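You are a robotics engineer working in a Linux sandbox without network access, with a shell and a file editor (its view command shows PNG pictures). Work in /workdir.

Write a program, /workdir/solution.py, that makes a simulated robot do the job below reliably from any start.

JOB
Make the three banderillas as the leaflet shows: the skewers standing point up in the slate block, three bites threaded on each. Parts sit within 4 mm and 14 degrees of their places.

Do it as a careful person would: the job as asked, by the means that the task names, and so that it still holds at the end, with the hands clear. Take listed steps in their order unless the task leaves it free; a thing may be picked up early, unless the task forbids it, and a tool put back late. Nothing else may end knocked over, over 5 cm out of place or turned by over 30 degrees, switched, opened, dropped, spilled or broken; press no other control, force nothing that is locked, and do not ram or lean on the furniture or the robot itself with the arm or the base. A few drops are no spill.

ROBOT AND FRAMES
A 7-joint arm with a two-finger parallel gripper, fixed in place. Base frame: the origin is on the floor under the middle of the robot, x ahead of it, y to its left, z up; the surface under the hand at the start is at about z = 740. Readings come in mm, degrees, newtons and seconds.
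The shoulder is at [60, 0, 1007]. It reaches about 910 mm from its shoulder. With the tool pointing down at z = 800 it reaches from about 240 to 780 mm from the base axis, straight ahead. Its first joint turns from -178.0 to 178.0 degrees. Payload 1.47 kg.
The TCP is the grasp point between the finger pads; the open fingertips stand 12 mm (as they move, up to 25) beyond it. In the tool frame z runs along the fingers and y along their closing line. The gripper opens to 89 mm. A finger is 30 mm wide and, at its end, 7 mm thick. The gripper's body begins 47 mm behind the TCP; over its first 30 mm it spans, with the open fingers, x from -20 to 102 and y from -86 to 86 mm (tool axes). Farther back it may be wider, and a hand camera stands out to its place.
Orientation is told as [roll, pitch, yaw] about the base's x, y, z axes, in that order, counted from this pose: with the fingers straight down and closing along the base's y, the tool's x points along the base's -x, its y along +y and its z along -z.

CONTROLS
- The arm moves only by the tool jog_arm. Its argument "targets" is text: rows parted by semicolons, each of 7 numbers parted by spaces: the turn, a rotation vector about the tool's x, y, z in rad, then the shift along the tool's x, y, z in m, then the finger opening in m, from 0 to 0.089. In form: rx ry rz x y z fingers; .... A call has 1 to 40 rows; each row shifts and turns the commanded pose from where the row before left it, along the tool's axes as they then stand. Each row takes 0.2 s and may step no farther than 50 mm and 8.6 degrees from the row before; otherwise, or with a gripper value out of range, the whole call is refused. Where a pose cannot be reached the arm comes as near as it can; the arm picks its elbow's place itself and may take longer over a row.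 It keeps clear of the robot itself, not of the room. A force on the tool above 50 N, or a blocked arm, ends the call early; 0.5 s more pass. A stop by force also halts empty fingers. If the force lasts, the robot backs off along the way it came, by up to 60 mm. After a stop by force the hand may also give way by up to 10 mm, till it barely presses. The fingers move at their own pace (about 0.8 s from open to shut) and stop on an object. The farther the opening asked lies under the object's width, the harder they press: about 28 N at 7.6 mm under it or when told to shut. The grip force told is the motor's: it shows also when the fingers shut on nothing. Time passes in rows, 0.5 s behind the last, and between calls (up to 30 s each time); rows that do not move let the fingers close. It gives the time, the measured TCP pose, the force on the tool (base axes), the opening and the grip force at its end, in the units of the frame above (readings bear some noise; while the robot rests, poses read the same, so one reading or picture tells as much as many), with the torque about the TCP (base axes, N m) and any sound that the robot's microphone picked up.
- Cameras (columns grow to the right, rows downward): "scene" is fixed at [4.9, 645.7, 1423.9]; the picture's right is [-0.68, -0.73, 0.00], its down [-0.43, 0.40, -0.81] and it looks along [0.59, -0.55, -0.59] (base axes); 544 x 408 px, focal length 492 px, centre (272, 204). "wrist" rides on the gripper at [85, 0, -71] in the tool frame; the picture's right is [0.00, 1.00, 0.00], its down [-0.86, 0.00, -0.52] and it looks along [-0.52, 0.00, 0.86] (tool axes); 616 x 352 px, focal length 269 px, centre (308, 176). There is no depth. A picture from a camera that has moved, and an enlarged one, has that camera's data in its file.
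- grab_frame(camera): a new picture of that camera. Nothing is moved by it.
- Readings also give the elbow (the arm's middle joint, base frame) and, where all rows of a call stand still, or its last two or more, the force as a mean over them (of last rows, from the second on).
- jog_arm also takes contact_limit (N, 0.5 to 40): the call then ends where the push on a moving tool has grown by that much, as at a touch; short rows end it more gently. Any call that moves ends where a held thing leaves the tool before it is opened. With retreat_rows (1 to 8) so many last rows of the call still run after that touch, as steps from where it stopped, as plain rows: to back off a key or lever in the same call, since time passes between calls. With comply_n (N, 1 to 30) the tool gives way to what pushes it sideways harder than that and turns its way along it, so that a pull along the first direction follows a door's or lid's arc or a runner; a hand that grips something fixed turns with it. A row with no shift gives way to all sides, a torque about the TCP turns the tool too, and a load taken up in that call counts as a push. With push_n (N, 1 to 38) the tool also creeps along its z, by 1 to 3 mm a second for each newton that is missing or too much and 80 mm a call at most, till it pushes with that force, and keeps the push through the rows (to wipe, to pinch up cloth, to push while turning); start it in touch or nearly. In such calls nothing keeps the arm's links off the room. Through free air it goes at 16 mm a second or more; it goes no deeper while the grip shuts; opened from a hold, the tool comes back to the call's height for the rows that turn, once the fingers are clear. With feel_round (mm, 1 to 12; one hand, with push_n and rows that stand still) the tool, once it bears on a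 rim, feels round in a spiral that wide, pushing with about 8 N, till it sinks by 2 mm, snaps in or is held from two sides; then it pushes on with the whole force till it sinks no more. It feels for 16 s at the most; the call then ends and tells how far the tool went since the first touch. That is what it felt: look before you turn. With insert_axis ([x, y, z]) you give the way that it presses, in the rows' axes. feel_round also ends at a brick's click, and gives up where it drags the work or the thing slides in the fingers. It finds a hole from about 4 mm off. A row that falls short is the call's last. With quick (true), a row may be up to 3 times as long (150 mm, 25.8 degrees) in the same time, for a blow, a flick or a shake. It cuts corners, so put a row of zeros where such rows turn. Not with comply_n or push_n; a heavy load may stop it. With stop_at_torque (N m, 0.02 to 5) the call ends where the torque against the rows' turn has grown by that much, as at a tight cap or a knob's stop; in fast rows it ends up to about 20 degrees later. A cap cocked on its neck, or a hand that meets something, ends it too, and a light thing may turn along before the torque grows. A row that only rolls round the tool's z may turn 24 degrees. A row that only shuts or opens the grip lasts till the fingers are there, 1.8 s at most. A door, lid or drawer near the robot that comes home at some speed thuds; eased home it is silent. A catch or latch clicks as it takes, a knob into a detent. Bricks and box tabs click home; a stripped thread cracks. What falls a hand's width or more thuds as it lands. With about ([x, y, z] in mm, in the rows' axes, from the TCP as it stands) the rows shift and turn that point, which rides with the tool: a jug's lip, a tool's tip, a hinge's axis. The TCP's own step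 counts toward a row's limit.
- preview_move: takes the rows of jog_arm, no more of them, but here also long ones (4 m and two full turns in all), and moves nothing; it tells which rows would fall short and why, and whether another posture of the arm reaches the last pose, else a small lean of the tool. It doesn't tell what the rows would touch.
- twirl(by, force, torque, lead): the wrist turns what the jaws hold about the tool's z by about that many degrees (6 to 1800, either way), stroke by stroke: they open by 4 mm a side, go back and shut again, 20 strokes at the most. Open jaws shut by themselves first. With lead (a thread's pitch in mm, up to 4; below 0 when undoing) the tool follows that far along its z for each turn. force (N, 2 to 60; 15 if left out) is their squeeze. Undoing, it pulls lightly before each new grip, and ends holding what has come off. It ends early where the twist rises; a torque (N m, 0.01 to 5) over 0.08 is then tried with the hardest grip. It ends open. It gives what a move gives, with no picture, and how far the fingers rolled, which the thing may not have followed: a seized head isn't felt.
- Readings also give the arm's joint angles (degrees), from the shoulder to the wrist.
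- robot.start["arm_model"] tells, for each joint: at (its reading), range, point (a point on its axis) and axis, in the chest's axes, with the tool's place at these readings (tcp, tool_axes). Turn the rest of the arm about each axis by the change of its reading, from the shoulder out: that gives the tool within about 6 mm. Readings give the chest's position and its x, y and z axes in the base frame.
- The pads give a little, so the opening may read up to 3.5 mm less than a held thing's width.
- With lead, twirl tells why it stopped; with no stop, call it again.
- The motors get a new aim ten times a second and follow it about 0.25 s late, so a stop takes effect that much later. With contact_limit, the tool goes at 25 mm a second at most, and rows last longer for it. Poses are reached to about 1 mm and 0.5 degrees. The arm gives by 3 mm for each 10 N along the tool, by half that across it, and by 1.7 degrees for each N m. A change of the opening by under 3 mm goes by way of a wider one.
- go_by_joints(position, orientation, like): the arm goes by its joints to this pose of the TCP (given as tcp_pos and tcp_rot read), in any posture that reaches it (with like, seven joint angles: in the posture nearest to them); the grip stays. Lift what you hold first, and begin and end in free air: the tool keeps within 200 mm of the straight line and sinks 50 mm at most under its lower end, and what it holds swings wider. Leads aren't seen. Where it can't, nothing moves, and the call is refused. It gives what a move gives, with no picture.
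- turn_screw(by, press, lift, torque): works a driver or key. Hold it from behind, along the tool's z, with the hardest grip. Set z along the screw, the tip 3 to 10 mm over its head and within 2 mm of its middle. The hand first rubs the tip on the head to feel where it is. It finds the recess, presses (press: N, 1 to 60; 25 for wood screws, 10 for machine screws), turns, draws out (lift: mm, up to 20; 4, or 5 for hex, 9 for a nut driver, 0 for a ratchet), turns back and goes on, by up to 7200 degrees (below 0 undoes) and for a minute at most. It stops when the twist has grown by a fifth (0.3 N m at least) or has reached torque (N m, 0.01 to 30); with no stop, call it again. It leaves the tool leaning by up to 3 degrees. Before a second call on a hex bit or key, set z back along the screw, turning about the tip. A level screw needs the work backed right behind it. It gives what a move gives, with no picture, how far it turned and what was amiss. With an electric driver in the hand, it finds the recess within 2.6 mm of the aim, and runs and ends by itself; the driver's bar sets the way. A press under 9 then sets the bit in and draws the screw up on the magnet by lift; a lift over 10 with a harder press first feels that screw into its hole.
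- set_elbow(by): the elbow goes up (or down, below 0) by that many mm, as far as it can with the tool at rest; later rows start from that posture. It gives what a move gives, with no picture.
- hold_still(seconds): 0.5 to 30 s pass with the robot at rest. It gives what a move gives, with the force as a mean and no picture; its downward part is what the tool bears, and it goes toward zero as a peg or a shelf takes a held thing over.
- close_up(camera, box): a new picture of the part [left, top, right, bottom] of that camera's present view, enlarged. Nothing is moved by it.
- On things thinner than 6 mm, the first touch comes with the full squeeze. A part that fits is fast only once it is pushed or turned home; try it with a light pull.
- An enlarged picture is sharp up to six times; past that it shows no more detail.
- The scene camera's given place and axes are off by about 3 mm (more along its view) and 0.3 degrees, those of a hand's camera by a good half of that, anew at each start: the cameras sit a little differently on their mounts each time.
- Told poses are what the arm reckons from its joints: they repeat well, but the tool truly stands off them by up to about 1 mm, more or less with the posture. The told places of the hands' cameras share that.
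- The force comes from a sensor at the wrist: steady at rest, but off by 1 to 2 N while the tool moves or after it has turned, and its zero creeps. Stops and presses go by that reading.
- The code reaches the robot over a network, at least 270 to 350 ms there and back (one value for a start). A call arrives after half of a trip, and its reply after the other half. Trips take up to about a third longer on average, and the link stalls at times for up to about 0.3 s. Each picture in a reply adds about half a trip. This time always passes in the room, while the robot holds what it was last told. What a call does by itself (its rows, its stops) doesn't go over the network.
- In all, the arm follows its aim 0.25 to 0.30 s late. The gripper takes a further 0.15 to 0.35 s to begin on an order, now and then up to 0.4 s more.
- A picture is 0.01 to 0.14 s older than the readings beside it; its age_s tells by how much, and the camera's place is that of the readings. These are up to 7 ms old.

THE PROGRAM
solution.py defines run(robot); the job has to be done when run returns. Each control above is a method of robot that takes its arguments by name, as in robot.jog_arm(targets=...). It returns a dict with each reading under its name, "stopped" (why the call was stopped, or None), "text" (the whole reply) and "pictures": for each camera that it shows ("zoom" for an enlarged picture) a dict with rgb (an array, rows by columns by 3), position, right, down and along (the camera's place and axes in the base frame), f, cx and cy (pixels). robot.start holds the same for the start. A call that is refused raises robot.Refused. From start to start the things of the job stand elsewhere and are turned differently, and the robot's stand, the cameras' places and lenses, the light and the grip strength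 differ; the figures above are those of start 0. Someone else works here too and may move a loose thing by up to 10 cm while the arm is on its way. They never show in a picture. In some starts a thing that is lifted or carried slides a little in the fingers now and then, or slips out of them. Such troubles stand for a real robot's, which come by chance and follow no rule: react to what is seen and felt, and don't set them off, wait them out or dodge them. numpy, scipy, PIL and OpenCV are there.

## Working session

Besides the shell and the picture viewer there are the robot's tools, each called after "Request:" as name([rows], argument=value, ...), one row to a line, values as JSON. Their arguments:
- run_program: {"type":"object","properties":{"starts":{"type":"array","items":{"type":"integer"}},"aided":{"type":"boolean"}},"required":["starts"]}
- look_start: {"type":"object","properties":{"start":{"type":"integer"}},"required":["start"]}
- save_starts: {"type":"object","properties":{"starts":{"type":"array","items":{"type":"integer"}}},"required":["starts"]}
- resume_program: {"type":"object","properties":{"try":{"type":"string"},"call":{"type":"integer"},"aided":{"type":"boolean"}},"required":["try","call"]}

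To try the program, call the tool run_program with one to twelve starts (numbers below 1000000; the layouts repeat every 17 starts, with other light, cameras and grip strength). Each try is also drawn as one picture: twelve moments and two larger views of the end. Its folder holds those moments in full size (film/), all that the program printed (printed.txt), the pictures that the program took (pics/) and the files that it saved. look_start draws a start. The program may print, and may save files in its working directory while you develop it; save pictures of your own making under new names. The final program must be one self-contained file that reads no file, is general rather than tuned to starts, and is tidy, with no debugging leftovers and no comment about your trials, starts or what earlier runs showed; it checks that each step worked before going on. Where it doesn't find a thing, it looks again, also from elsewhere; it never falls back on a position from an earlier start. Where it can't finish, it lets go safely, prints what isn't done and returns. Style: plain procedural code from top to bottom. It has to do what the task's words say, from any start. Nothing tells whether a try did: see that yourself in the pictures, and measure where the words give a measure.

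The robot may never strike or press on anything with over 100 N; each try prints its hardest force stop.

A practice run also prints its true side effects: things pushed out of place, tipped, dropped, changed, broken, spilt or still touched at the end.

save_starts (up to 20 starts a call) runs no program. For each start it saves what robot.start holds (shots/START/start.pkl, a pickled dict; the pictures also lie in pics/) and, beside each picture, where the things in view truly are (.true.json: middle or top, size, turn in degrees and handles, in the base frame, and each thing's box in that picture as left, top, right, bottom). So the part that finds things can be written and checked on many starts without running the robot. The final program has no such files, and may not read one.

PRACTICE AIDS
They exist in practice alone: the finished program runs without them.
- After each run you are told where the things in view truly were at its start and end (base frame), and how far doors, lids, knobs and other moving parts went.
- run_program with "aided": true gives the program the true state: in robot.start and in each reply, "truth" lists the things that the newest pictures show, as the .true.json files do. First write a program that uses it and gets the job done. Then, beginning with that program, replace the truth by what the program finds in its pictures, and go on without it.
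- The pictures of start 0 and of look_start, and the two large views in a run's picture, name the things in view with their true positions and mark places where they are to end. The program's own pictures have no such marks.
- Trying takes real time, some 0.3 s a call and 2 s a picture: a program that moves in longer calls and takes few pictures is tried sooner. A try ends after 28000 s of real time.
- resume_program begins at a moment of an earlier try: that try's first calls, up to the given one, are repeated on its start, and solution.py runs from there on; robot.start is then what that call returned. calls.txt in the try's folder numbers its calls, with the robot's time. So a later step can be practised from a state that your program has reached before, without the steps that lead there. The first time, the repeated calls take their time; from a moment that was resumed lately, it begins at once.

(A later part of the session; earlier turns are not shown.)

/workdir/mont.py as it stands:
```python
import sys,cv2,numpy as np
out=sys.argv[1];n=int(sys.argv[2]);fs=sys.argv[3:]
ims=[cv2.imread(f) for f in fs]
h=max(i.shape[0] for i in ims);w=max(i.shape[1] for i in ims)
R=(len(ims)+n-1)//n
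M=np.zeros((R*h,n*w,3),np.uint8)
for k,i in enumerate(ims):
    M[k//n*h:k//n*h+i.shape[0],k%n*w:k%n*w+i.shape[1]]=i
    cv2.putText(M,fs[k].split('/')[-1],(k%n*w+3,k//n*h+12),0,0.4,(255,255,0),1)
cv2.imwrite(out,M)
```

View /workdir/pics/a.png

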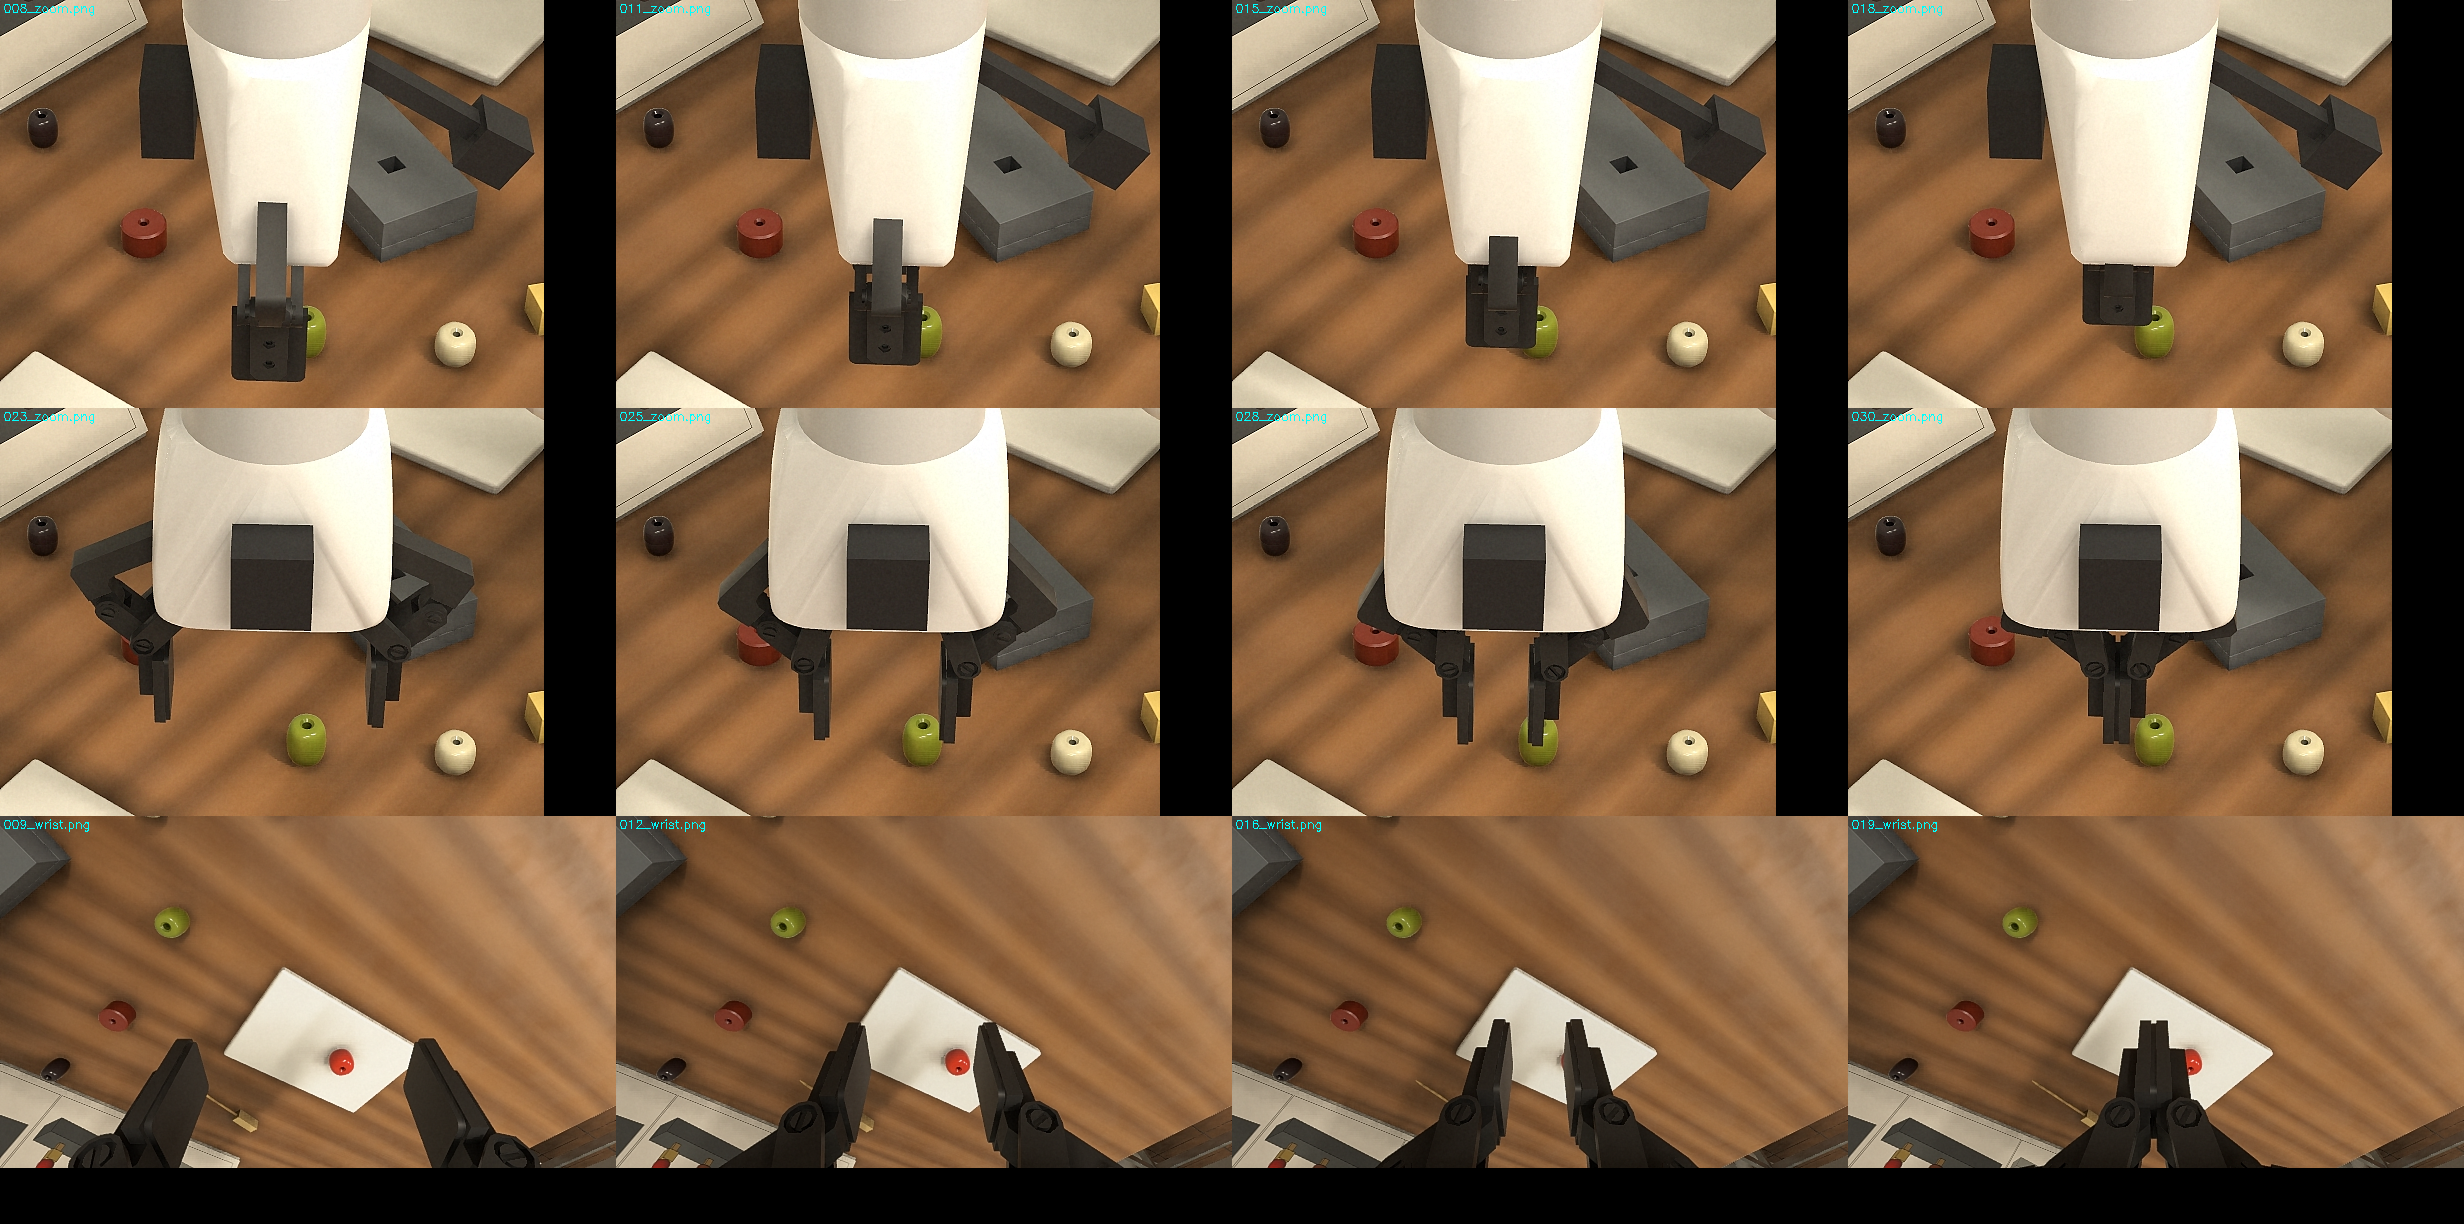

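View /workdir/runs/003_start1/film.png

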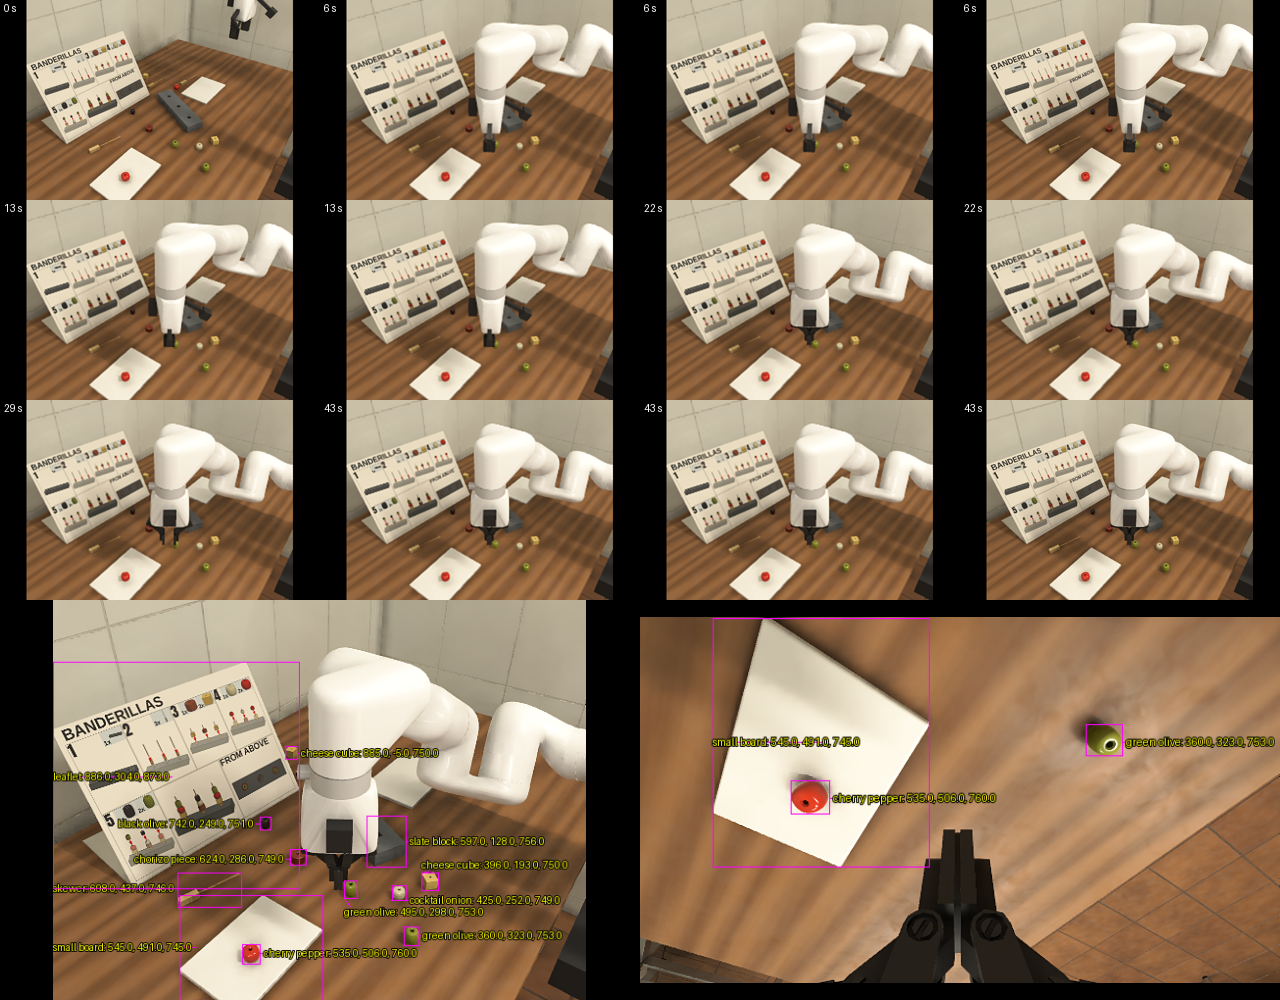

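```bash
mkdir -p /workdir/dev; cd /workdir; cat > dev/lib0.py <<'E'
import numpy as np, cv2, time, pickle
from scipy.spatial.transform import Rotation as Rot
R0=np.diag([-1.,1,-1]); UP=np.array([0,0,1.])
S={}
def unit(v): v=np.asarray(v,float); return v/np.linalg.norm(v)
def rv(v): return cv2.Rodrigues(np.asarray(v,float))[0]
def vr(R): return Rot.from_matrix(R).as_rotvec()
def toolR(yaw,tilt=0,roll=0):
    # tilt>0: fingers point toward the heading yaw (camera underneath/behind)
    return rv([0,0,np.radians(yaw)])@rv([0,-np.radians(tilt),0])@rv([np.radians(roll),0,0])@R0
def note(r):
    if 'tcp_pos' in r:
        S['p']=np.array(r['tcp_pos']);S['R']=Rot.from_euler('xyz',r['tcp_rot'],degrees=True).as_matrix()@R0
        S['q']=np.array(r['joint angles']);S['r']=r
    return r
def init(robot):
    S['robot']=robot;note(robot.start);S['w']=robot.start.get('width',88)
    S['m']=robot.start.get('arm_model') or pickle.load(open('/workdir/shots/0/start.pkl','rb'))['arm_model']
def fk(q):
    m=S['m'];R=np.eye(3);t=np.array([0,0,1007.]);ax=[];pt=[]
    for i in range(7):
        a=unit(m['axis'][i]);p=np.array(m['point'][i])
        ax.append(R@a);pt.append(R@p+t)
        Ri=rv(a*np.radians(q[i]-m['at'][i]));t=t+R@(p-Ri@p);R=R@Ri
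    P=R@m['tcp']+t;ax=np.array(ax);pt=np.array(pt)
    return P,R@np.array(m['tool_axes']).T,np.vstack([np.cross(ax,P-pt).T/300,ax.T]),pt
def ik(p,R,q=None):
    az=np.degrees(np.arctan2(p[1],p[0]-60));yaw=np.degrees(np.arctan2(-R[0,1],R[1,1]))
    q0=np.array([az,20,0,110,0,80,(az-yaw+180)%360-180]);q=q0.copy() if q is None else np.array(q,float)
    lo,hi=np.array(S['m']['range']).T
    for it in range(60):
        P,Q,J,_=fk(q);e=np.r_[(p-P)/300,vr(R@Q.T)]
        if np.linalg.norm(e)<1e-3:return q
        d=J.T@np.linalg.solve(J@J.T+1e-3*np.eye(6),e);q=np.clip(q+np.degrees(d)*min(1,0.4/abs(d).max()),lo,hi)
def rep(tag=''):
    r=S['r'];print(tag,r['time_s'],r['tcp_pos'],r['tcp_rot'],'F',r['ft_force'],'w',r['width'],r['finger_force'],'q',np.round(S['q']).astype(int).tolist(),'el',r['elbow'][2],r['stopped'])
def move(p=None,R=None,w=None,step=30,turn=8,**k):
    p=S['p'] if p is None else np.asarray(p,float);R=S['R'] if R is None else R
    if w is not None:S['w']=w
    p0,Ra=S['p'],S['R'];a=vr(Ra.T@R)
    n=int(max(1,np.ceil(np.linalg.norm(p-p0)/step),np.ceil(np.degrees(np.linalg.norm(a))/turn)))
    rows=[np.r_[a/n,(Ra@rv(a*i/n)).T@(p-p0)/n/1000,S['w']/1000] for i in range(n)]
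    r=note(S['robot'].jog_arm(targets=';'.join(' '.join('%.6f'%x for x in r) for r in rows),**k))
    rep('move err %s %.2f'%(np.round(S['p']-p,1),np.degrees(np.linalg.norm(vr(S['R'].T@R)))));return r
def grip(w):
    S['w']=w;r=note(S['robot'].jog_arm(targets='0 0 0 0 0 0 %f'%(w/1000)));rep('grip');return r
def goj(p,R,like=None):
    q=ik(np.array(p,float),R) if like is None else like
    print('like',np.round(q))
    note(S['robot'].go_by_joints(position=list(map(float,p)),orientation=Rot.from_matrix(R@R0).as_euler('xyz',degrees=True).tolist(),like=list(map(float,q))));rep('goj')
def proj(c,P):
    d=np.asarray(P)-c['position'];z=d@c['along'];return np.stack([c['cx']+c['f']*(d@c['right'])/z,c['cy']+c['f']*(d@c['down'])/z],-1),z
def wristcam():
    R=S['R'];return dict(position=S['p']+R@[85,0,-70],right=R[:,1],down=R@[-.855,0,-.518],along=R@[-.518,0,.855],f=268.6,cx=308,cy=176)
def zoom(cam,P,s):
    if cam=='scene' and 'scene' not in S:S['scene']=S['robot'].grab_frame(camera='scene')['pictures']['scene']
    c=wristcam() if cam=='wrist' else S['scene']
    (u,v),z=proj(c,P);h=min(c['cy'],max(s*c['f']/z,c['cy']/6));w=h*c['cx']/c['cy']
    u=np.clip(u,w,2*c['cx']-w);v=np.clip(v,h,2*c['cy']-h)
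    return S['robot'].close_up(camera=cam,box=[float(x) for x in(u-w,v-h,u+w,v+h)])
def truth(name,near):
    T=S['robot'].grab_frame(camera='wrist')['truth']
    T=[t for t in T if t['name']==name]
    t=min(T,key=lambda t:np.linalg.norm(np.array(t['centre'])-near)) if T else None
    print('TRUTH',t);return t
E
cat > solution.py <<'E'
import sys;sys.path.insert(0,'/workdir/dev')
from lib0 import *
def run(robot):
    init(robot)
    c=np.array([698,437,746.]);yaw=74;d=np.array([np.cos(np.radians(yaw)),np.sin(np.radians(yaw)),0])
    butt=c+62*d
    R=toolR(yaw,45)
    corner=butt-38*d;corner[2]=741.5
    p=corner-R@[15,0,25]
    goj(p+[0,0,150],R)
    move(p+[0,0,50],R,w=30)
    zoom('wrist',c,70)
    move(p,R,contact_limit=6)
    zoom('scene',c,70);zoom('wrist',c,70)
    grip(0)
    Rb=S['R'].copy();bt=Rb.T@(butt-S['p'])
    move(p+[0,0,150],R)
    robot.grab_frame(camera='wrist')
    sl=np.array([597,128,772.]);e=np.array([np.cos(np.radians(-25)),np.sin(np.radians(-25)),0])
    hole=sl-75*e
    R2=toolR(-115,-45)
    goj(hole+[0,0,120]-R2@bt,R2)
    move(hole+[0,0,15]-R2@bt,R2)
    move(hole+[0,0,15]-R2@bt,R2)
    truth('skewer',hole)
    zoom('scene',hole+[0,0,40],70);zoom('wrist',hole+[0,0,15],40)
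    print(hole)
E
```

```text
(no output)
```

Request:
run_program(starts=[1], aided=true)

```text
start 1: the program crashed; ended at 17 s after 10 calls; force stops 0; side effects: bn skewer0 is still touched; picture: runs/004_start1/film.png
truly, at the start (base frame, mm): slate block middle [597.0, 128.0, 756.0], turned -25.0 degrees; skewer middle [698.0, 437.0, 746.0], turned 74.0 degrees; cheese cube middle [396.0, 193.0, 750.0], turned -130.0 degrees; cherry pepper middle [535.0, 506.0, 760.0], turned 13.0 degrees; green olive middle [360.0, 323.0, 753.0], turned -108.0 degrees; skewer middle [810.0, -1.0, 746.0], turned 88.0 degrees; chorizo piece middle [624.0, 286.0, 749.0], turned 27.0 degrees; cocktail onion middle [425.0, 252.0, 749.0], turned 46.0 degrees; black olive middle [742.0, 249.0, 751.0], turned 9.0 degrees; skewer middle [699.0, -116.0, 746.0], turned 74.0 degrees; cheese cube middle [885.0, -5.0, 750.0], turned 12.0 degrees; cherry pepper middle [703.0, -15.0, 750.0], turned -117.0 degrees; green olive middle [495.0, 298.0, 753.0], turned -148.0 degrees; small board middle [595.0, -80.0, 745.0], turned -90.0 degrees
truly, at the end (base frame, mm): slate block middle [597.0, 128.0, 756.0], turned -25.0 degrees; skewer middle [698.0, 438.0, 897.0], turned 118.0 degrees; cheese cube middle [396.0, 193.0, 750.0], turned -130.0 degrees; cherry pepper middle [535.0, 506.0, 760.0], turned 13.0 degrees; green olive middle [360.0, 323.0, 753.0], turned -108.0 degrees; skewer middle [810.0, -1.0, 746.0], turned 88.0 degrees; chorizo piece middle [624.0, 286.0, 749.0], turned 27.0 degrees; cocktail onion middle [425.0, 252.0, 749.0], turned 46.0 degrees; black olive middle [742.0, 249.0, 751.0], turned 9.0 degrees; skewer middle [699.0,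 -116.0, 746.0], turned 74.0 degrees; cheese cube middle [885.0, -5.0, 750.0], turned 12.0 degrees; cherry pepper middle [703.0, -15.0, 750.0], turned -117.0 degrees; green olive middle [495.0, 298.0, 753.0], turned -148.0 degrees; small board middle [545.0, 491.0, 745.0], turned -89.0 degrees; leaflet middle [886.0, 304.0, 873.0], turned -95.0 degrees
like [ 39.  50. -17.  66.  64.  47.  99.]
goj 5.9 [703.1, 452.7, 919.4] [-0.1, -45.0, 74.0] F [0.0, -0.6, 0.4] w 88.8 0.0 q [38, 50, -16, 66, 63, 46, 99] el 1155.9 None
move err [-0.6  0.7  0.3] 0.14 8.1 [702.1, 454.0, 820.1] [0.0, -44.9, 74.1] F [-0.2, -0.5, 0.3] w 30.0 0.0 q [36, 58, -11, 65, 68, 40, 90] el 1116.9 None
move err [ 0.2 -0.2 -0.5] 0.14 11.5 [702.9, 453.1, 769.3] [0.0, -44.9, 74.1] F [0.1, -0.1, 0.4] w 30.0 0.0 q [35, 64, -8, 63, 70, 37, 87] el 1088.1 None
grip 14.4 [702.9, 453.2, 769.6] [0.0, -44.9, 74.1] F [-0.1, 0.1, 0.0] w 12.0 28.2 q [35, 64, -8, 63, 70, 37, 87] el 1088.1 None
move err [-0.9 -0.2  0. ] 0.08 16.5 [701.8, 453.1, 919.8] [-0.1, -45.0, 74.1] F [-0.4, 0.4, -0.7] w 12.0 27.9 q [37, 50, -13, 66, 61, 45, 100] el 1159.0 None
AttributeError: 'NoneType' object has no attribute 'rint'

The above exception was the direct cause of the following exception:

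Traceback (most recent call last):
  File "solution.py", line 22, in run
    goj(hole+[0,0,120]-R2@bt,R2)
    ~~~^^^^^^^^^^^^^^^^^^^^^^^^^
  File "/workdir/dev/lib0.py", line 49, in goj
    print('like',np.round(q))
                 ~~~~~~~~^^^
TypeError: loop of ufunc does not support argument 0 of type NoneType which has no callable rint method
```

```bash
cd /workdir; P=$(ls -d runs/*|tail -1); python3 mont.py pics/a.png 3 $(ls $P/pics/*.png | tail -n +3); cat $P/calls.txt | tail -3
```

```text
8 14.4 s jog_arm
9 16.5 s jog_arm
10 16.8 s grab_frame
```

View /workdir/pics/a.png

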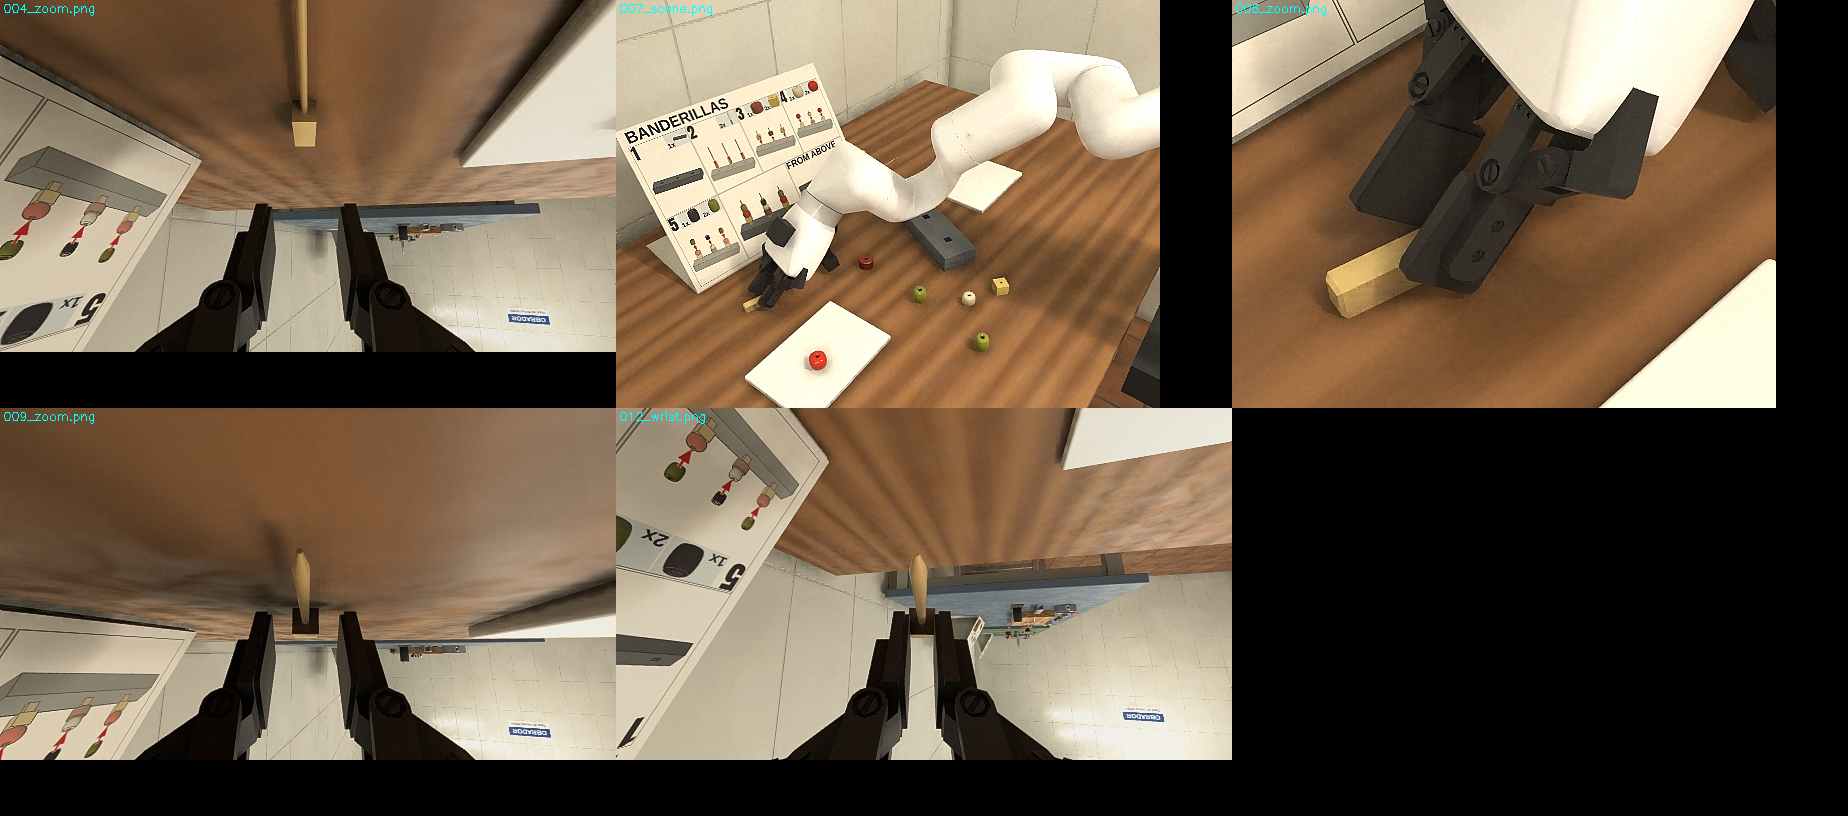

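```bash
cd /workdir; cat >> dev/lib0.py <<'E'
SHOULDER=np.array([60.,0,1007])
LIM=np.array([[-175,175],[-116,118],[-175,175],[-3,181],[-175,175],[-95,178],[-175,175.]])
def rz(a):
    c,s=np.cos(a),np.sin(a);o=np.zeros_like(c)
    return np.stack([c,-s,o,s,c,o,o,o,o+1],-1).reshape(np.shape(a)+(3,3))
RX=np.array([[1.,0,0],[0,0,-1],[0,1,0]])
def fk2(q):
    q=np.radians(q);R3=rz(q[0])@RX.T@rz(q[1])@RX@rz(q[2]);E=SHOULDER+R3@[52.5,0,293]
    R4=R3@RX@rz(q[3]);W=E+R4@[77.5,-342.5,0];R6=R4@RX@rz(q[4])@RX@rz(q[5]);R7=R6@RX.T@rz(q[6]+np.pi)
    return W+76*R6[:,0]+247*R7[:,2],R7,E,W
def ik(p,R,q=None):
    q7=np.radians(np.arange(-165,165.1,1.))
    R6=R@rz(-q7-np.pi)@RX
    W=p-247*R[:,2]-76*R6[:,:,0]
    s6=np.einsum('nji,nj->ni',R6,SHOULDER-W);D=np.linalg.norm(s6,axis=1)
    a,b=np.hypot(52.5,293),np.hypot(77.5,342.5)
    c=(a*a+b*b-D*D)/(2*a*b)
    q4=np.arccos(np.clip(c,-1,1))-np.arctan2(52.5,293)-np.arctan2(77.5,342.5)
    s4=np.array([-77.5,342.5,0])-rz(-q4)@[52.5,293,0]
    sn=s6[:,2]/s4[:,0];ok=(abs(c)<1)&(abs(sn)<1);out=[]
    for q5 in(np.arcsin(np.clip(sn,-1,1)),np.pi-np.arcsin(np.clip(sn,-1,1))):
        q6=np.arctan2(-s4[:,1],s4[:,0]*np.cos(q5))-np.arctan2(s6[:,1],s6[:,0])
        R3=R6@rz(-q6)@RX.T@rz(-q5)@RX.T@rz(-q4)@RX.T
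        sg=np.where(R3[:,2,0]<0,1,-1)
        q1=np.arctan2(sg*R3[:,1,2],sg*R3[:,0,2]);q2=sg*np.arccos(np.clip(R3[:,2,2],-1,1));q3=np.arctan2(sg*R3[:,2,1],-sg*R3[:,2,0])
        Q=(np.degrees(np.stack([q1,q2,q3,q4,q5,q6,q7],1))+180)%360-180
        out.append(Q[ok])
    Q=np.vstack(out);Q=Q[((Q>LIM[:,0]+8)&(Q<LIM[:,1]-8)).all(1)]
    if not len(Q):return None
    return Q[np.argmin(abs(Q[:,2])+0.3*abs(Q[:,4]))]
E
python3 - <<'E'
import sys;sys.path.insert(0,'/workdir/dev')
from lib0 import *
for s in range(5):
    d=pickle.load(open(f'shots/{s}/start.pkl','rb'));m=d['arm_model']
    p,R,E,W=fk2(m['at']);print(p.round(1),d['tcp_pos'],np.abs(R-R0).max().round(4),E.round(),d['elbow'])
    q=ik(p,R);print(q,None if q is None else fk2(q)[0])
for y in range(-180,180,30):
    print(y,[None if q is None else q.round().astype(int).tolist() for q in [ik(np.array([530,160,820.]),toolR(y,t)) for t in(-65,0)]])
E
```

```text
[ 622.1  149.6 1353.4] [442.1, -137.5, 995.5] 1.6025 [ 160.  181. 1221.] [159.9, 181.0, 1221.0]
[ 33.72813434  10.59486981  -5.70867807 122.33922344 -36.53943716
  81.92589724 157.        ] [ 622.13370107  149.63809164 1353.41018637]
[ 509.3 -240.9 1330.7] [463.0, -44.6, 1066.3] 1.8495 [  70. -188. 1238.] [69.8, -188.0, 1238.0]
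[ 131.02802468  -71.08498147   -0.21223503  114.78176194 -123.49567502
  140.34111399 -146.        ] [ 509.29936796 -240.89621277 1330.69581538]
[ 352.4 -103.6 1564.9] [380.2, -138.9, 1092.1] 1.9039 [  -3.   43. 1295.] [-2.9, 43.0, 1295.1]
[-10.52090436 -24.49338724   0.19379291 120.56190641 -12.07954824
  85.287109   161.        ] [ 352.41908599 -103.6188287  1564.94968851]
[ 517.6  341.7 1306.5] [448.1, 290.3, 1014.4] 1.9363 [ 108.   36. 1299.] [107.9, 36.1, 1298.9]
[  22.93166248    1.53102076   14.1822135   107.35030629   -0.4536707
   71.28112835 -143.        ] [ 517.63667357  341.68211404 1306.50107138]
[ 196.6  222.6 1708.1] [245.3, 312.0, 995.3] 1.7523 [  31.  -52. 1299.] [30.8, -52.1, 1298.9]
[  58.45840551  -21.76219232   -0.50111514  133.80214721    1.27330158
   67.95577331 -121.        ] [ 196.57824188  222.6247899  1708.1184848 ]
-180 [[54, 40, -18, 31, 33, -64, -165], [18, 17, 1, 58, 0, 42, -161]]
-150 [[-9, 39, 18, 29, -18, -70, 165], [30, 17, -12, 58, 5, 42, 165]]
-120 [[7, 18, -5, 41, 109, 56, 25], [18, 17, 1, 58, 0, 42, 139]]
-90 [[-8, 29, 4, 60, 71, 70, 33], [18, 17, 1, 58, 0, 42, 109]]
-60 [[-5, 44, 2, 87, 48, 91, 35], [18, 17, 1, 58, 0, 42, 79]]
-30 [[3, 64, -1, 124, 34, 117, 31], [18, 17, 1, 58, 0, 42, 49]]
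0 [None, [18, 17, 1, 58, 0, 42, 19]]
30 [None, [18, 17, 1, 58, 0, 42, -11]]
60 [[33, 71, 0, 137, -30, 125, -30], [18, 17, 1, 58, 0, 42, -41]]
90 [[39, 49, 1, 95, -45, 98, -34], [18, 17, 1, 58, 0, 42, -71]]
120 [[45, 33, -2, 66, -65, 75, -34], [18, 17, 1, 58, 0, 42, -101]]
150 [[42, 46, 8, 59, 83, -68, 165], [18, 17, 1, 58, 0, 42, -131]]
```

```bash
cd /workdir; python3 - <<'E'
import sys;sys.path.insert(0,'/workdir/dev')
from lib0 import *
d=pickle.load(open(f'shots/0/start.pkl','rb'));m=d['arm_model']
q=np.radians(m['at']);R3=rz(q[0])@RX.T@rz(q[1])@RX@rz(q[2]);R4=R3@RX@rz(q[3]);R5=R4@RX@rz(q[4]);R6=R5@RX@rz(q[5]);R7=R6@RX.T@rz(q[6])
for R,a in zip((R3,R4,R5,R6,R7),m['axis'][2:]):print(R[:,2].round(3),a)
print(fk2(m['at'])[3]-[0,0,1007],m['point'][4])
print(R4.T@(np.array(m['point'][4])-m['point'][3]),R6.T@(np.array(m['tcp'])-m['point'][4]))
print(R7.T@np.array(m['tool_axes']).T)
E
```

```text
[0.197 0.711 0.675] [0.1969, 0.7107, 0.6754]
[-0.57  -0.478  0.669] [0.5695, 0.4778, -0.6688]
[ 0.777 -0.049  0.627] [0.564, -0.8191, -0.1049]
[ 0.241  0.944 -0.226] [0.8237, 0.5671, 0.0007]
[ 0.659 -0.33  -0.676] [0.0007, 0.0003, -1.0]
[405.18963072 232.30009321 459.93227161] [399.1, -74.8, 235.3]
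[-2.79935253e+02 -2.11958780e+02  4.53369740e-03] [-141.49469315  215.91457758    7.17823093]
[[ 0.60314647 -0.76921555  0.21100425]
 [ 0.45011404  0.5466307   0.70611067]
 [-0.65849272 -0.33091221  0.67593307]]
```

```bash
cd /workdir; sed -i 's/R4=R3@RX@rz(q\[3\])/R4=R3@RX@rz(np.pi-q[3])/; s/np.stack(\[q1,q2,q3,q4,q5,q6,q7\],1)/np.stack([q1,q2,q3,np.pi-q4,q5,q6,q7],1)/' dev/lib0.py; python3 - <<'E'
import sys;sys.path.insert(0,'/workdir/dev')
from lib0 import *
for s in range(3):
    d=pickle.load(open(f'shots/{s}/start.pkl','rb'));m=d['arm_model']
    p,R,E,W=fk2(m['at']);print(p.round(1),d['tcp_pos'],np.abs(R-R0).max().round(4),E.round(),d['elbow'])
    q=ik(p,R);print(q.round(), fk2(q)[0])
E
cat > solution.py <<'E'
import sys;sys.path.insert(0,'/workdir/dev')
from lib0 import *
def run(robot):
    init(robot)
    sl=np.array([597,128,772.]);e=np.array([np.cos(np.radians(-25)),np.sin(np.radians(-25)),0])
    for y in (-115,65):
        R=toolR(y,-20)
        goj(sl-R@([85,0,-70]+200*np.array([-.4,0,.9])),R)
        zoom('wrist',sl,80)
        for k in(-1,0,1):zoom('wrist',sl+75*k*e,20)
    c=np.array([698,437,746.]);yaw=74;d=np.array([np.cos(np.radians(yaw)),np.sin(np.radians(yaw)),0])
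    butt=c+62*d
    R=toolR(yaw-90,-10)
    goj(c-R@([85,0,-70]+180*np.array([-.4,0,.9])),R)
    zoom('wrist',c,42);zoom('wrist',butt-20*d,10)
    R=toolR(yaw,25)
    corner=butt-41*d;corner[2]=741
    p=corner-R@[15,0,25]
    goj(p+[0,0,70],R)
    move(p+[0,0,50],R,w=30)
    zoom('wrist',c,70)
    move(p,R,contact_limit=6)
    zoom('scene',c,70);zoom('wrist',c,70)
    grip(0)
    Rb=S['R'].copy();bt=Rb.T@(butt-S['p']);bt[1]=0
    move(p+[0,0,150],R)
    robot.grab_frame(camera='wrist')
    hole=sl-75*e
    R2=toolR(-115,-65)
    goj(hole+[0,0,120]-R2@bt,R2)
    move(hole+[0,0,15]-R2@bt,R2)
    move(hole+[0,0,15]-R2@bt,R2)
    truth('skewer',hole)
    zoom('scene',hole+[0,0,40],70);zoom('wrist',hole+[0,0,15],40)
    print(hole,bt)
E
```

```text
[ 442.4 -137.3  995.3] [442.1, -137.5, 995.5] 2.0 [ 160.  181. 1221.] [159.9, 181.0, 1221.0]
[-21. -13.   1. 126.   0.  67. 160.] [ 442.40150831 -137.32527166  995.31288157]
[ 463.   -44.4 1066.2] [463.0, -44.6, 1066.3] 2.0 [  70. -188. 1238.] [69.8, -188.0, 1238.0]
[-45. -18.  33. 115.  10.  80. 165.] [ 463.02704111  -44.37636019 1066.22374082]
[ 380.2 -138.6 1092.1] [380.2, -138.9, 1092.1] 2.0 [  -3.   43. 1295.] [-2.9, 43.0, 1295.1]
[-22. -25.  -1. 120.  -0.  84. 157.] [ 380.160786   -138.62490707 1092.05493528]
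```

Request:
run_program(starts=[1], aided=true)

```text
start 1: the program crashed; ended at 13 s after 10 calls; force stops 0; side effects: none; picture: runs/005_start1/film.png
truly, at the start (base frame, mm): slate block middle [597.0, 128.0, 756.0], turned -25.0 degrees; skewer middle [698.0, 437.0, 746.0], turned 74.0 degrees; cheese cube middle [396.0, 193.0, 750.0], turned -130.0 degrees; cherry pepper middle [535.0, 506.0, 760.0], turned 13.0 degrees; green olive middle [360.0, 323.0, 753.0], turned -108.0 degrees; skewer middle [810.0, -1.0, 746.0], turned 88.0 degrees; chorizo piece middle [624.0, 286.0, 749.0], turned 27.0 degrees; cocktail onion middle [425.0, 252.0, 749.0], turned 46.0 degrees; black olive middle [742.0, 249.0, 751.0], turned 9.0 degrees; skewer middle [699.0, -116.0, 746.0], turned 74.0 degrees; cheese cube middle [885.0, -5.0, 750.0], turned 12.0 degrees; cherry pepper middle [703.0, -15.0, 750.0], turned -117.0 degrees; green olive middle [495.0, 298.0, 753.0], turned -148.0 degrees; small board middle [595.0, -80.0, 745.0], turned -90.0 degrees
truly, at the end (base frame, mm): slate block middle [597.0, 128.0, 756.0], turned -25.0 degrees; skewer middle [698.0, 437.0, 746.0], turned 74.0 degrees; cheese cube middle [396.0, 193.0, 750.0], turned -130.0 degrees; cherry pepper middle [535.0, 506.0, 760.0], turned 13.0 degrees; green olive middle [360.0, 323.0, 753.0], turned -108.0 degrees; skewer middle [810.0, -1.0, 746.0], turned 88.0 degrees; chorizo piece middle [624.0, 286.0, 749.0], turned 27.0 degrees; cocktail onion middle [425.0, 252.0, 749.0], turned 46.0 degrees; black olive middle [742.0, 249.0, 751.0], turned 9.0 degrees; skewer middle [699.0, -116.0, 746.0], turned 74.0 degrees; cheese cube middle [885.0, -5.0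, 750.0], turned 12.0 degrees; cherry pepper middle [703.0, -15.0, 750.0], turned -117.0 degrees; green olive middle [495.0, 298.0, 753.0], turned -148.0 degrees; small board middle [595.0, -80.0, 745.0], turned -90.0 degrees; leaflet middle [886.0, 304.0, 873.0], turned -95.0 degrees; small board middle [545.0, 491.0, 745.0], turned -89.0 degrees
like [  5.  12.  -0. 122.  28.  39.  99.]
goj 4.5 [579.3, 89.3, 873.6] [0.2, 20.0, -115.2] F [0.1, -0.2, 0.1] w 88.8 0.0 q [-66, 95, 104, 117, -84, 85, -14] el 993.9 None
like [ 23.  38.  -1.  77. -13.  80. -39.]
goj 11.2 [614.7, 166.3, 873.2] [-0.1, 19.9, 64.8] F [0.0, -0.1, 0.5] w 88.8 0.0 q [-117, -88, 75, 73, 73, 109, 100] el 1028.0 None
AttributeError: 'NoneType' object has no attribute 'rint'

The above exception was the direct cause of the following exception:

Traceback (most recent call last):
  File "solution.py", line 14, in run
    goj(c-R@([85,0,-70]+180*np.array([-.4,0,.9])),R)
    ~~~^^^^^^^^^^^^^^^^^^^^^^^^^^^^^^^^^^^^^^^^^^^^^
  File "/workdir/dev/lib0.py", line 49, in goj
    print('like',np.round(q))
                 ~~~~~~~~^^^
TypeError: loop of ufunc does not support argument 0 of type NoneType which has no callable rint method
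```

```bash
cd /workdir; P=$(ls -d runs/*|tail -1); python3 mont.py pics/a.png 4 $(ls $P/pics/*.png | tail -n +4); cat $P/calls.txt | tail -3
```

```text
8 12.0 s close_up
9 12.5 s close_up
10 13.0 s close_up
```

View /workdir/pics/a.png

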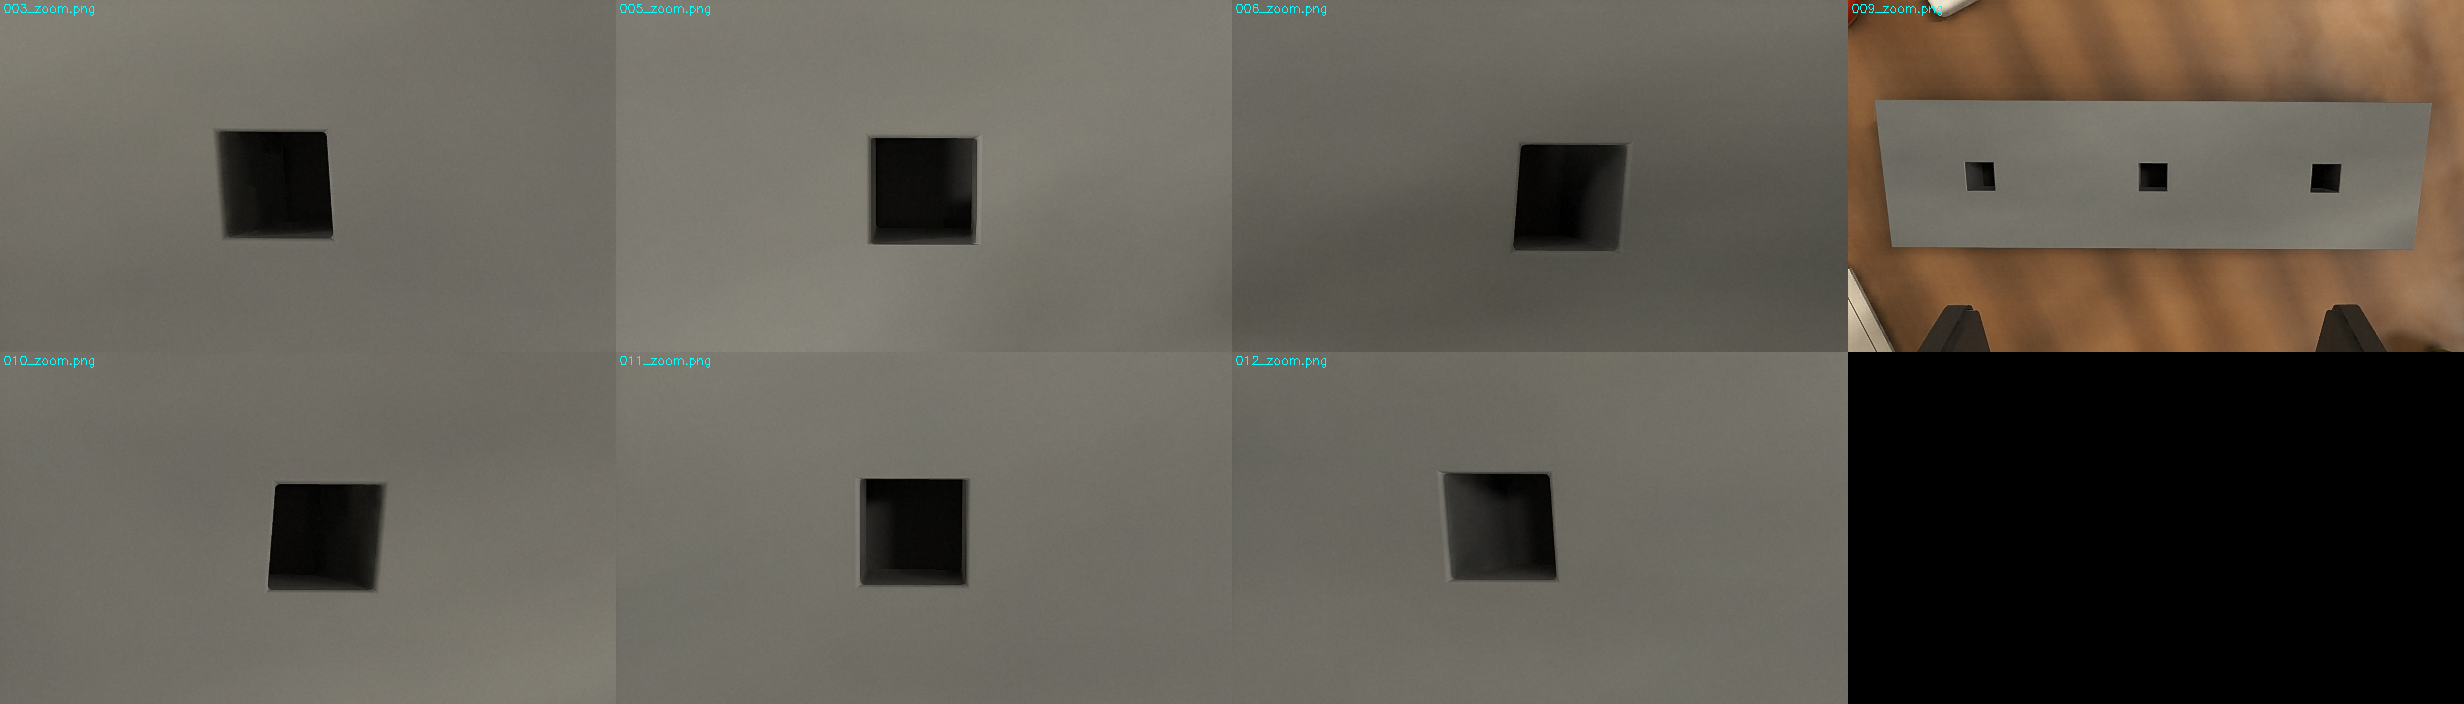

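```bash
cd /workdir; sed -i 's/rz(q\[6\]+np.pi)/rz(q[6])/; s/rz(-q7-np.pi)/rz(-q7)/' dev/lib0.py; sed -i 's/75\*/80*/g; s/toolR(yaw-90,-10)/toolR(yaw+90,-20)/' solution.py
```

```text
(no output)
```

Request:
run_program(starts=[1], aided=true)

```text
start 1: the program crashed; ended at 29 s after 24 calls; force stops 0; side effects: bn skewer0 is still touched; picture: runs/006_start1/film.png
truly, at the start (base frame, mm): slate block middle [597.0, 128.0, 756.0], turned -25.0 degrees; skewer middle [698.0, 437.0, 746.0], turned 74.0 degrees; cheese cube middle [396.0, 193.0, 750.0], turned -130.0 degrees; cherry pepper middle [535.0, 506.0, 760.0], turned 13.0 degrees; green olive middle [360.0, 323.0, 753.0], turned -108.0 degrees; skewer middle [810.0, -1.0, 746.0], turned 88.0 degrees; chorizo piece middle [624.0, 286.0, 749.0], turned 27.0 degrees; cocktail onion middle [425.0, 252.0, 749.0], turned 46.0 degrees; black olive middle [742.0, 249.0, 751.0], turned 9.0 degrees; skewer middle [699.0, -116.0, 746.0], turned 74.0 degrees; cheese cube middle [885.0, -5.0, 750.0], turned 12.0 degrees; cherry pepper middle [703.0, -15.0, 750.0], turned -117.0 degrees; green olive middle [495.0, 298.0, 753.0], turned -148.0 degrees; small board middle [595.0, -80.0, 745.0], turned -90.0 degrees
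truly, at the end (base frame, mm): slate block middle [597.0, 128.0, 756.0], turned -25.0 degrees; skewer middle [697.0, 437.0, 895.0], turned 160.0 degrees; cheese cube middle [396.0, 193.0, 750.0], turned -130.0 degrees; cherry pepper middle [535.0, 506.0, 760.0], turned 13.0 degrees; green olive middle [360.0, 323.0, 753.0], turned -108.0 degrees; skewer middle [810.0, -1.0, 746.0], turned 88.0 degrees; chorizo piece middle [624.0, 286.0, 749.0], turned 27.0 degrees; cocktail onion middle [425.0, 252.0, 749.0], turned 46.0 degrees; black olive middle [742.0, 249.0, 751.0], turned 9.0 degrees; skewer middle [699.0, -116.0, 746.0], turned 74.0 degrees; cheese cube middle [885.0, -5.0, 750.0], turned 12.0 degrees; cherry pepper middle [703.0, -15.0, 750.0], turned -117.0 degrees; green olive middle [495.0, 298.0, 753.0], turned -148.0 degrees; small board middle [545.0, 491.0, 745.0], turned -89.0 degrees; leaflet middle [886.0, 304.0, 873.0], turned -95.0 degrees
like [  5.  12.  -0. 122.  28.  39. -81.]
goj 2.4 [579.2, 89.4, 873.1] [-0.1, 19.9, -115.1] F [0.1, -0.6, 0.0] w 88.8 0.0 q [5, 12, 0, 122, 28, 39, -81] el 1282.9 None
like [ 23.  38.  -1.  77. -13.  80. 141.]
goj 9.8 [614.9, 166.6, 873.3] [0.0, 19.9, 65.0] F [-0.1, -0.3, 0.2] w 88.8 0.0 q [25, 38, -4, 77, -12, 79, 140] el 1204.0 None
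like [ 41.  59.   1.  53. -21.  58.  67.]
goj 14.4 [656.1, 449.3, 827.2] [-0.1, 20.0, 164.1] F [-0.3, -0.5, 0.1] w 88.8 0.1 q [41, 59, 0, 54, -20, 58, 67] el 1111.2 None
like [ 31.  68.   1.  39.  19.  56. 129.]
goj 17.9 [705.0, 460.2, 839.7] [-0.1, -24.9, 74.0] F [-0.1, -0.4, 0.4] w 88.8 0.2 q [31, 68, 2, 39, 18, 56, 129] el 1068.0 None
move err [-0.7 -0.2 -0.6] 0.10 19.5 [703.9, 459.9, 819.4] [0.0, -25.0, 74.1] F [-0.4, -0.3, 0.2] w 30.0 0.0 q [31, 69, 2, 41, 19, 53, 128] el 1065.1 None
move err [-0.1  0.   0.6] 0.14 22.9 [704.5, 460.1, 770.6] [0.0, -25.1, 74.1] F [0.3, -0.2, 0.1] w 30.0 0.1 q [31, 74, 2, 40, 19, 50, 127] el 1039.1 None
grip 25.8 [704.5, 460.0, 770.5] [0.0, -25.0, 74.1] F [0.2, -0.2, 0.0] w 12.0 27.5 q [31, 74, 2, 40, 19, 50, 127] el 1039.1 None
move err [-1.7 -1.   0.7] 0.15 27.9 [702.9, 459.1, 920.7] [-0.1, -25.1, 74.1] F [0.1, 0.1, -0.2] w 12.0 28.0 q [31, 70, 1, 21, 17, 70, 134] el 1054.9 None
like [-17.  26.   2. 128. -94. -63.  29.]
Traceback (most recent call last):
  File "solution.py", line 30, in run
    goj(hole+[0,0,120]-R2@bt,R2)
    ~~~^^^^^^^^^^^^^^^^^^^^^^^^^
  File "/workdir/dev/lib0.py", line 50, in goj
    note(S['robot'].go_by_joints(position=list(map(float,p)),orientation=Rot.from_matrix(R@R0).as_euler('xyz',degrees=True).tolist(),like=list(map(float,q))));rep('goj')
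         ~~~~~~~~~~~~~~~~~~~~~~~^^^^^^^^^^^^^^^^^^^^^^^^^^^^^^^^^^^^^^^^^^^^^^^^^^^^^^^^^^^^^^^^^^^^^^^^^^^^^^^^^^^^^^^^^^^^^^^^^^^^^^^^^^^^^^^^^^^^^^^^^^^^^
Refused: it found no way there; nothing moved
```

```bash
cd /workdir; P=$(ls -d runs/*|tail -1); python3 mont.py pics/a.png 3 $(ls $P/pics/*.png | tail -n +11); cat $P/calls.txt | tail -3
```

```text
21 25.8 s jog_arm
22 27.9 s jog_arm
23 28.2 s grab_frame
```

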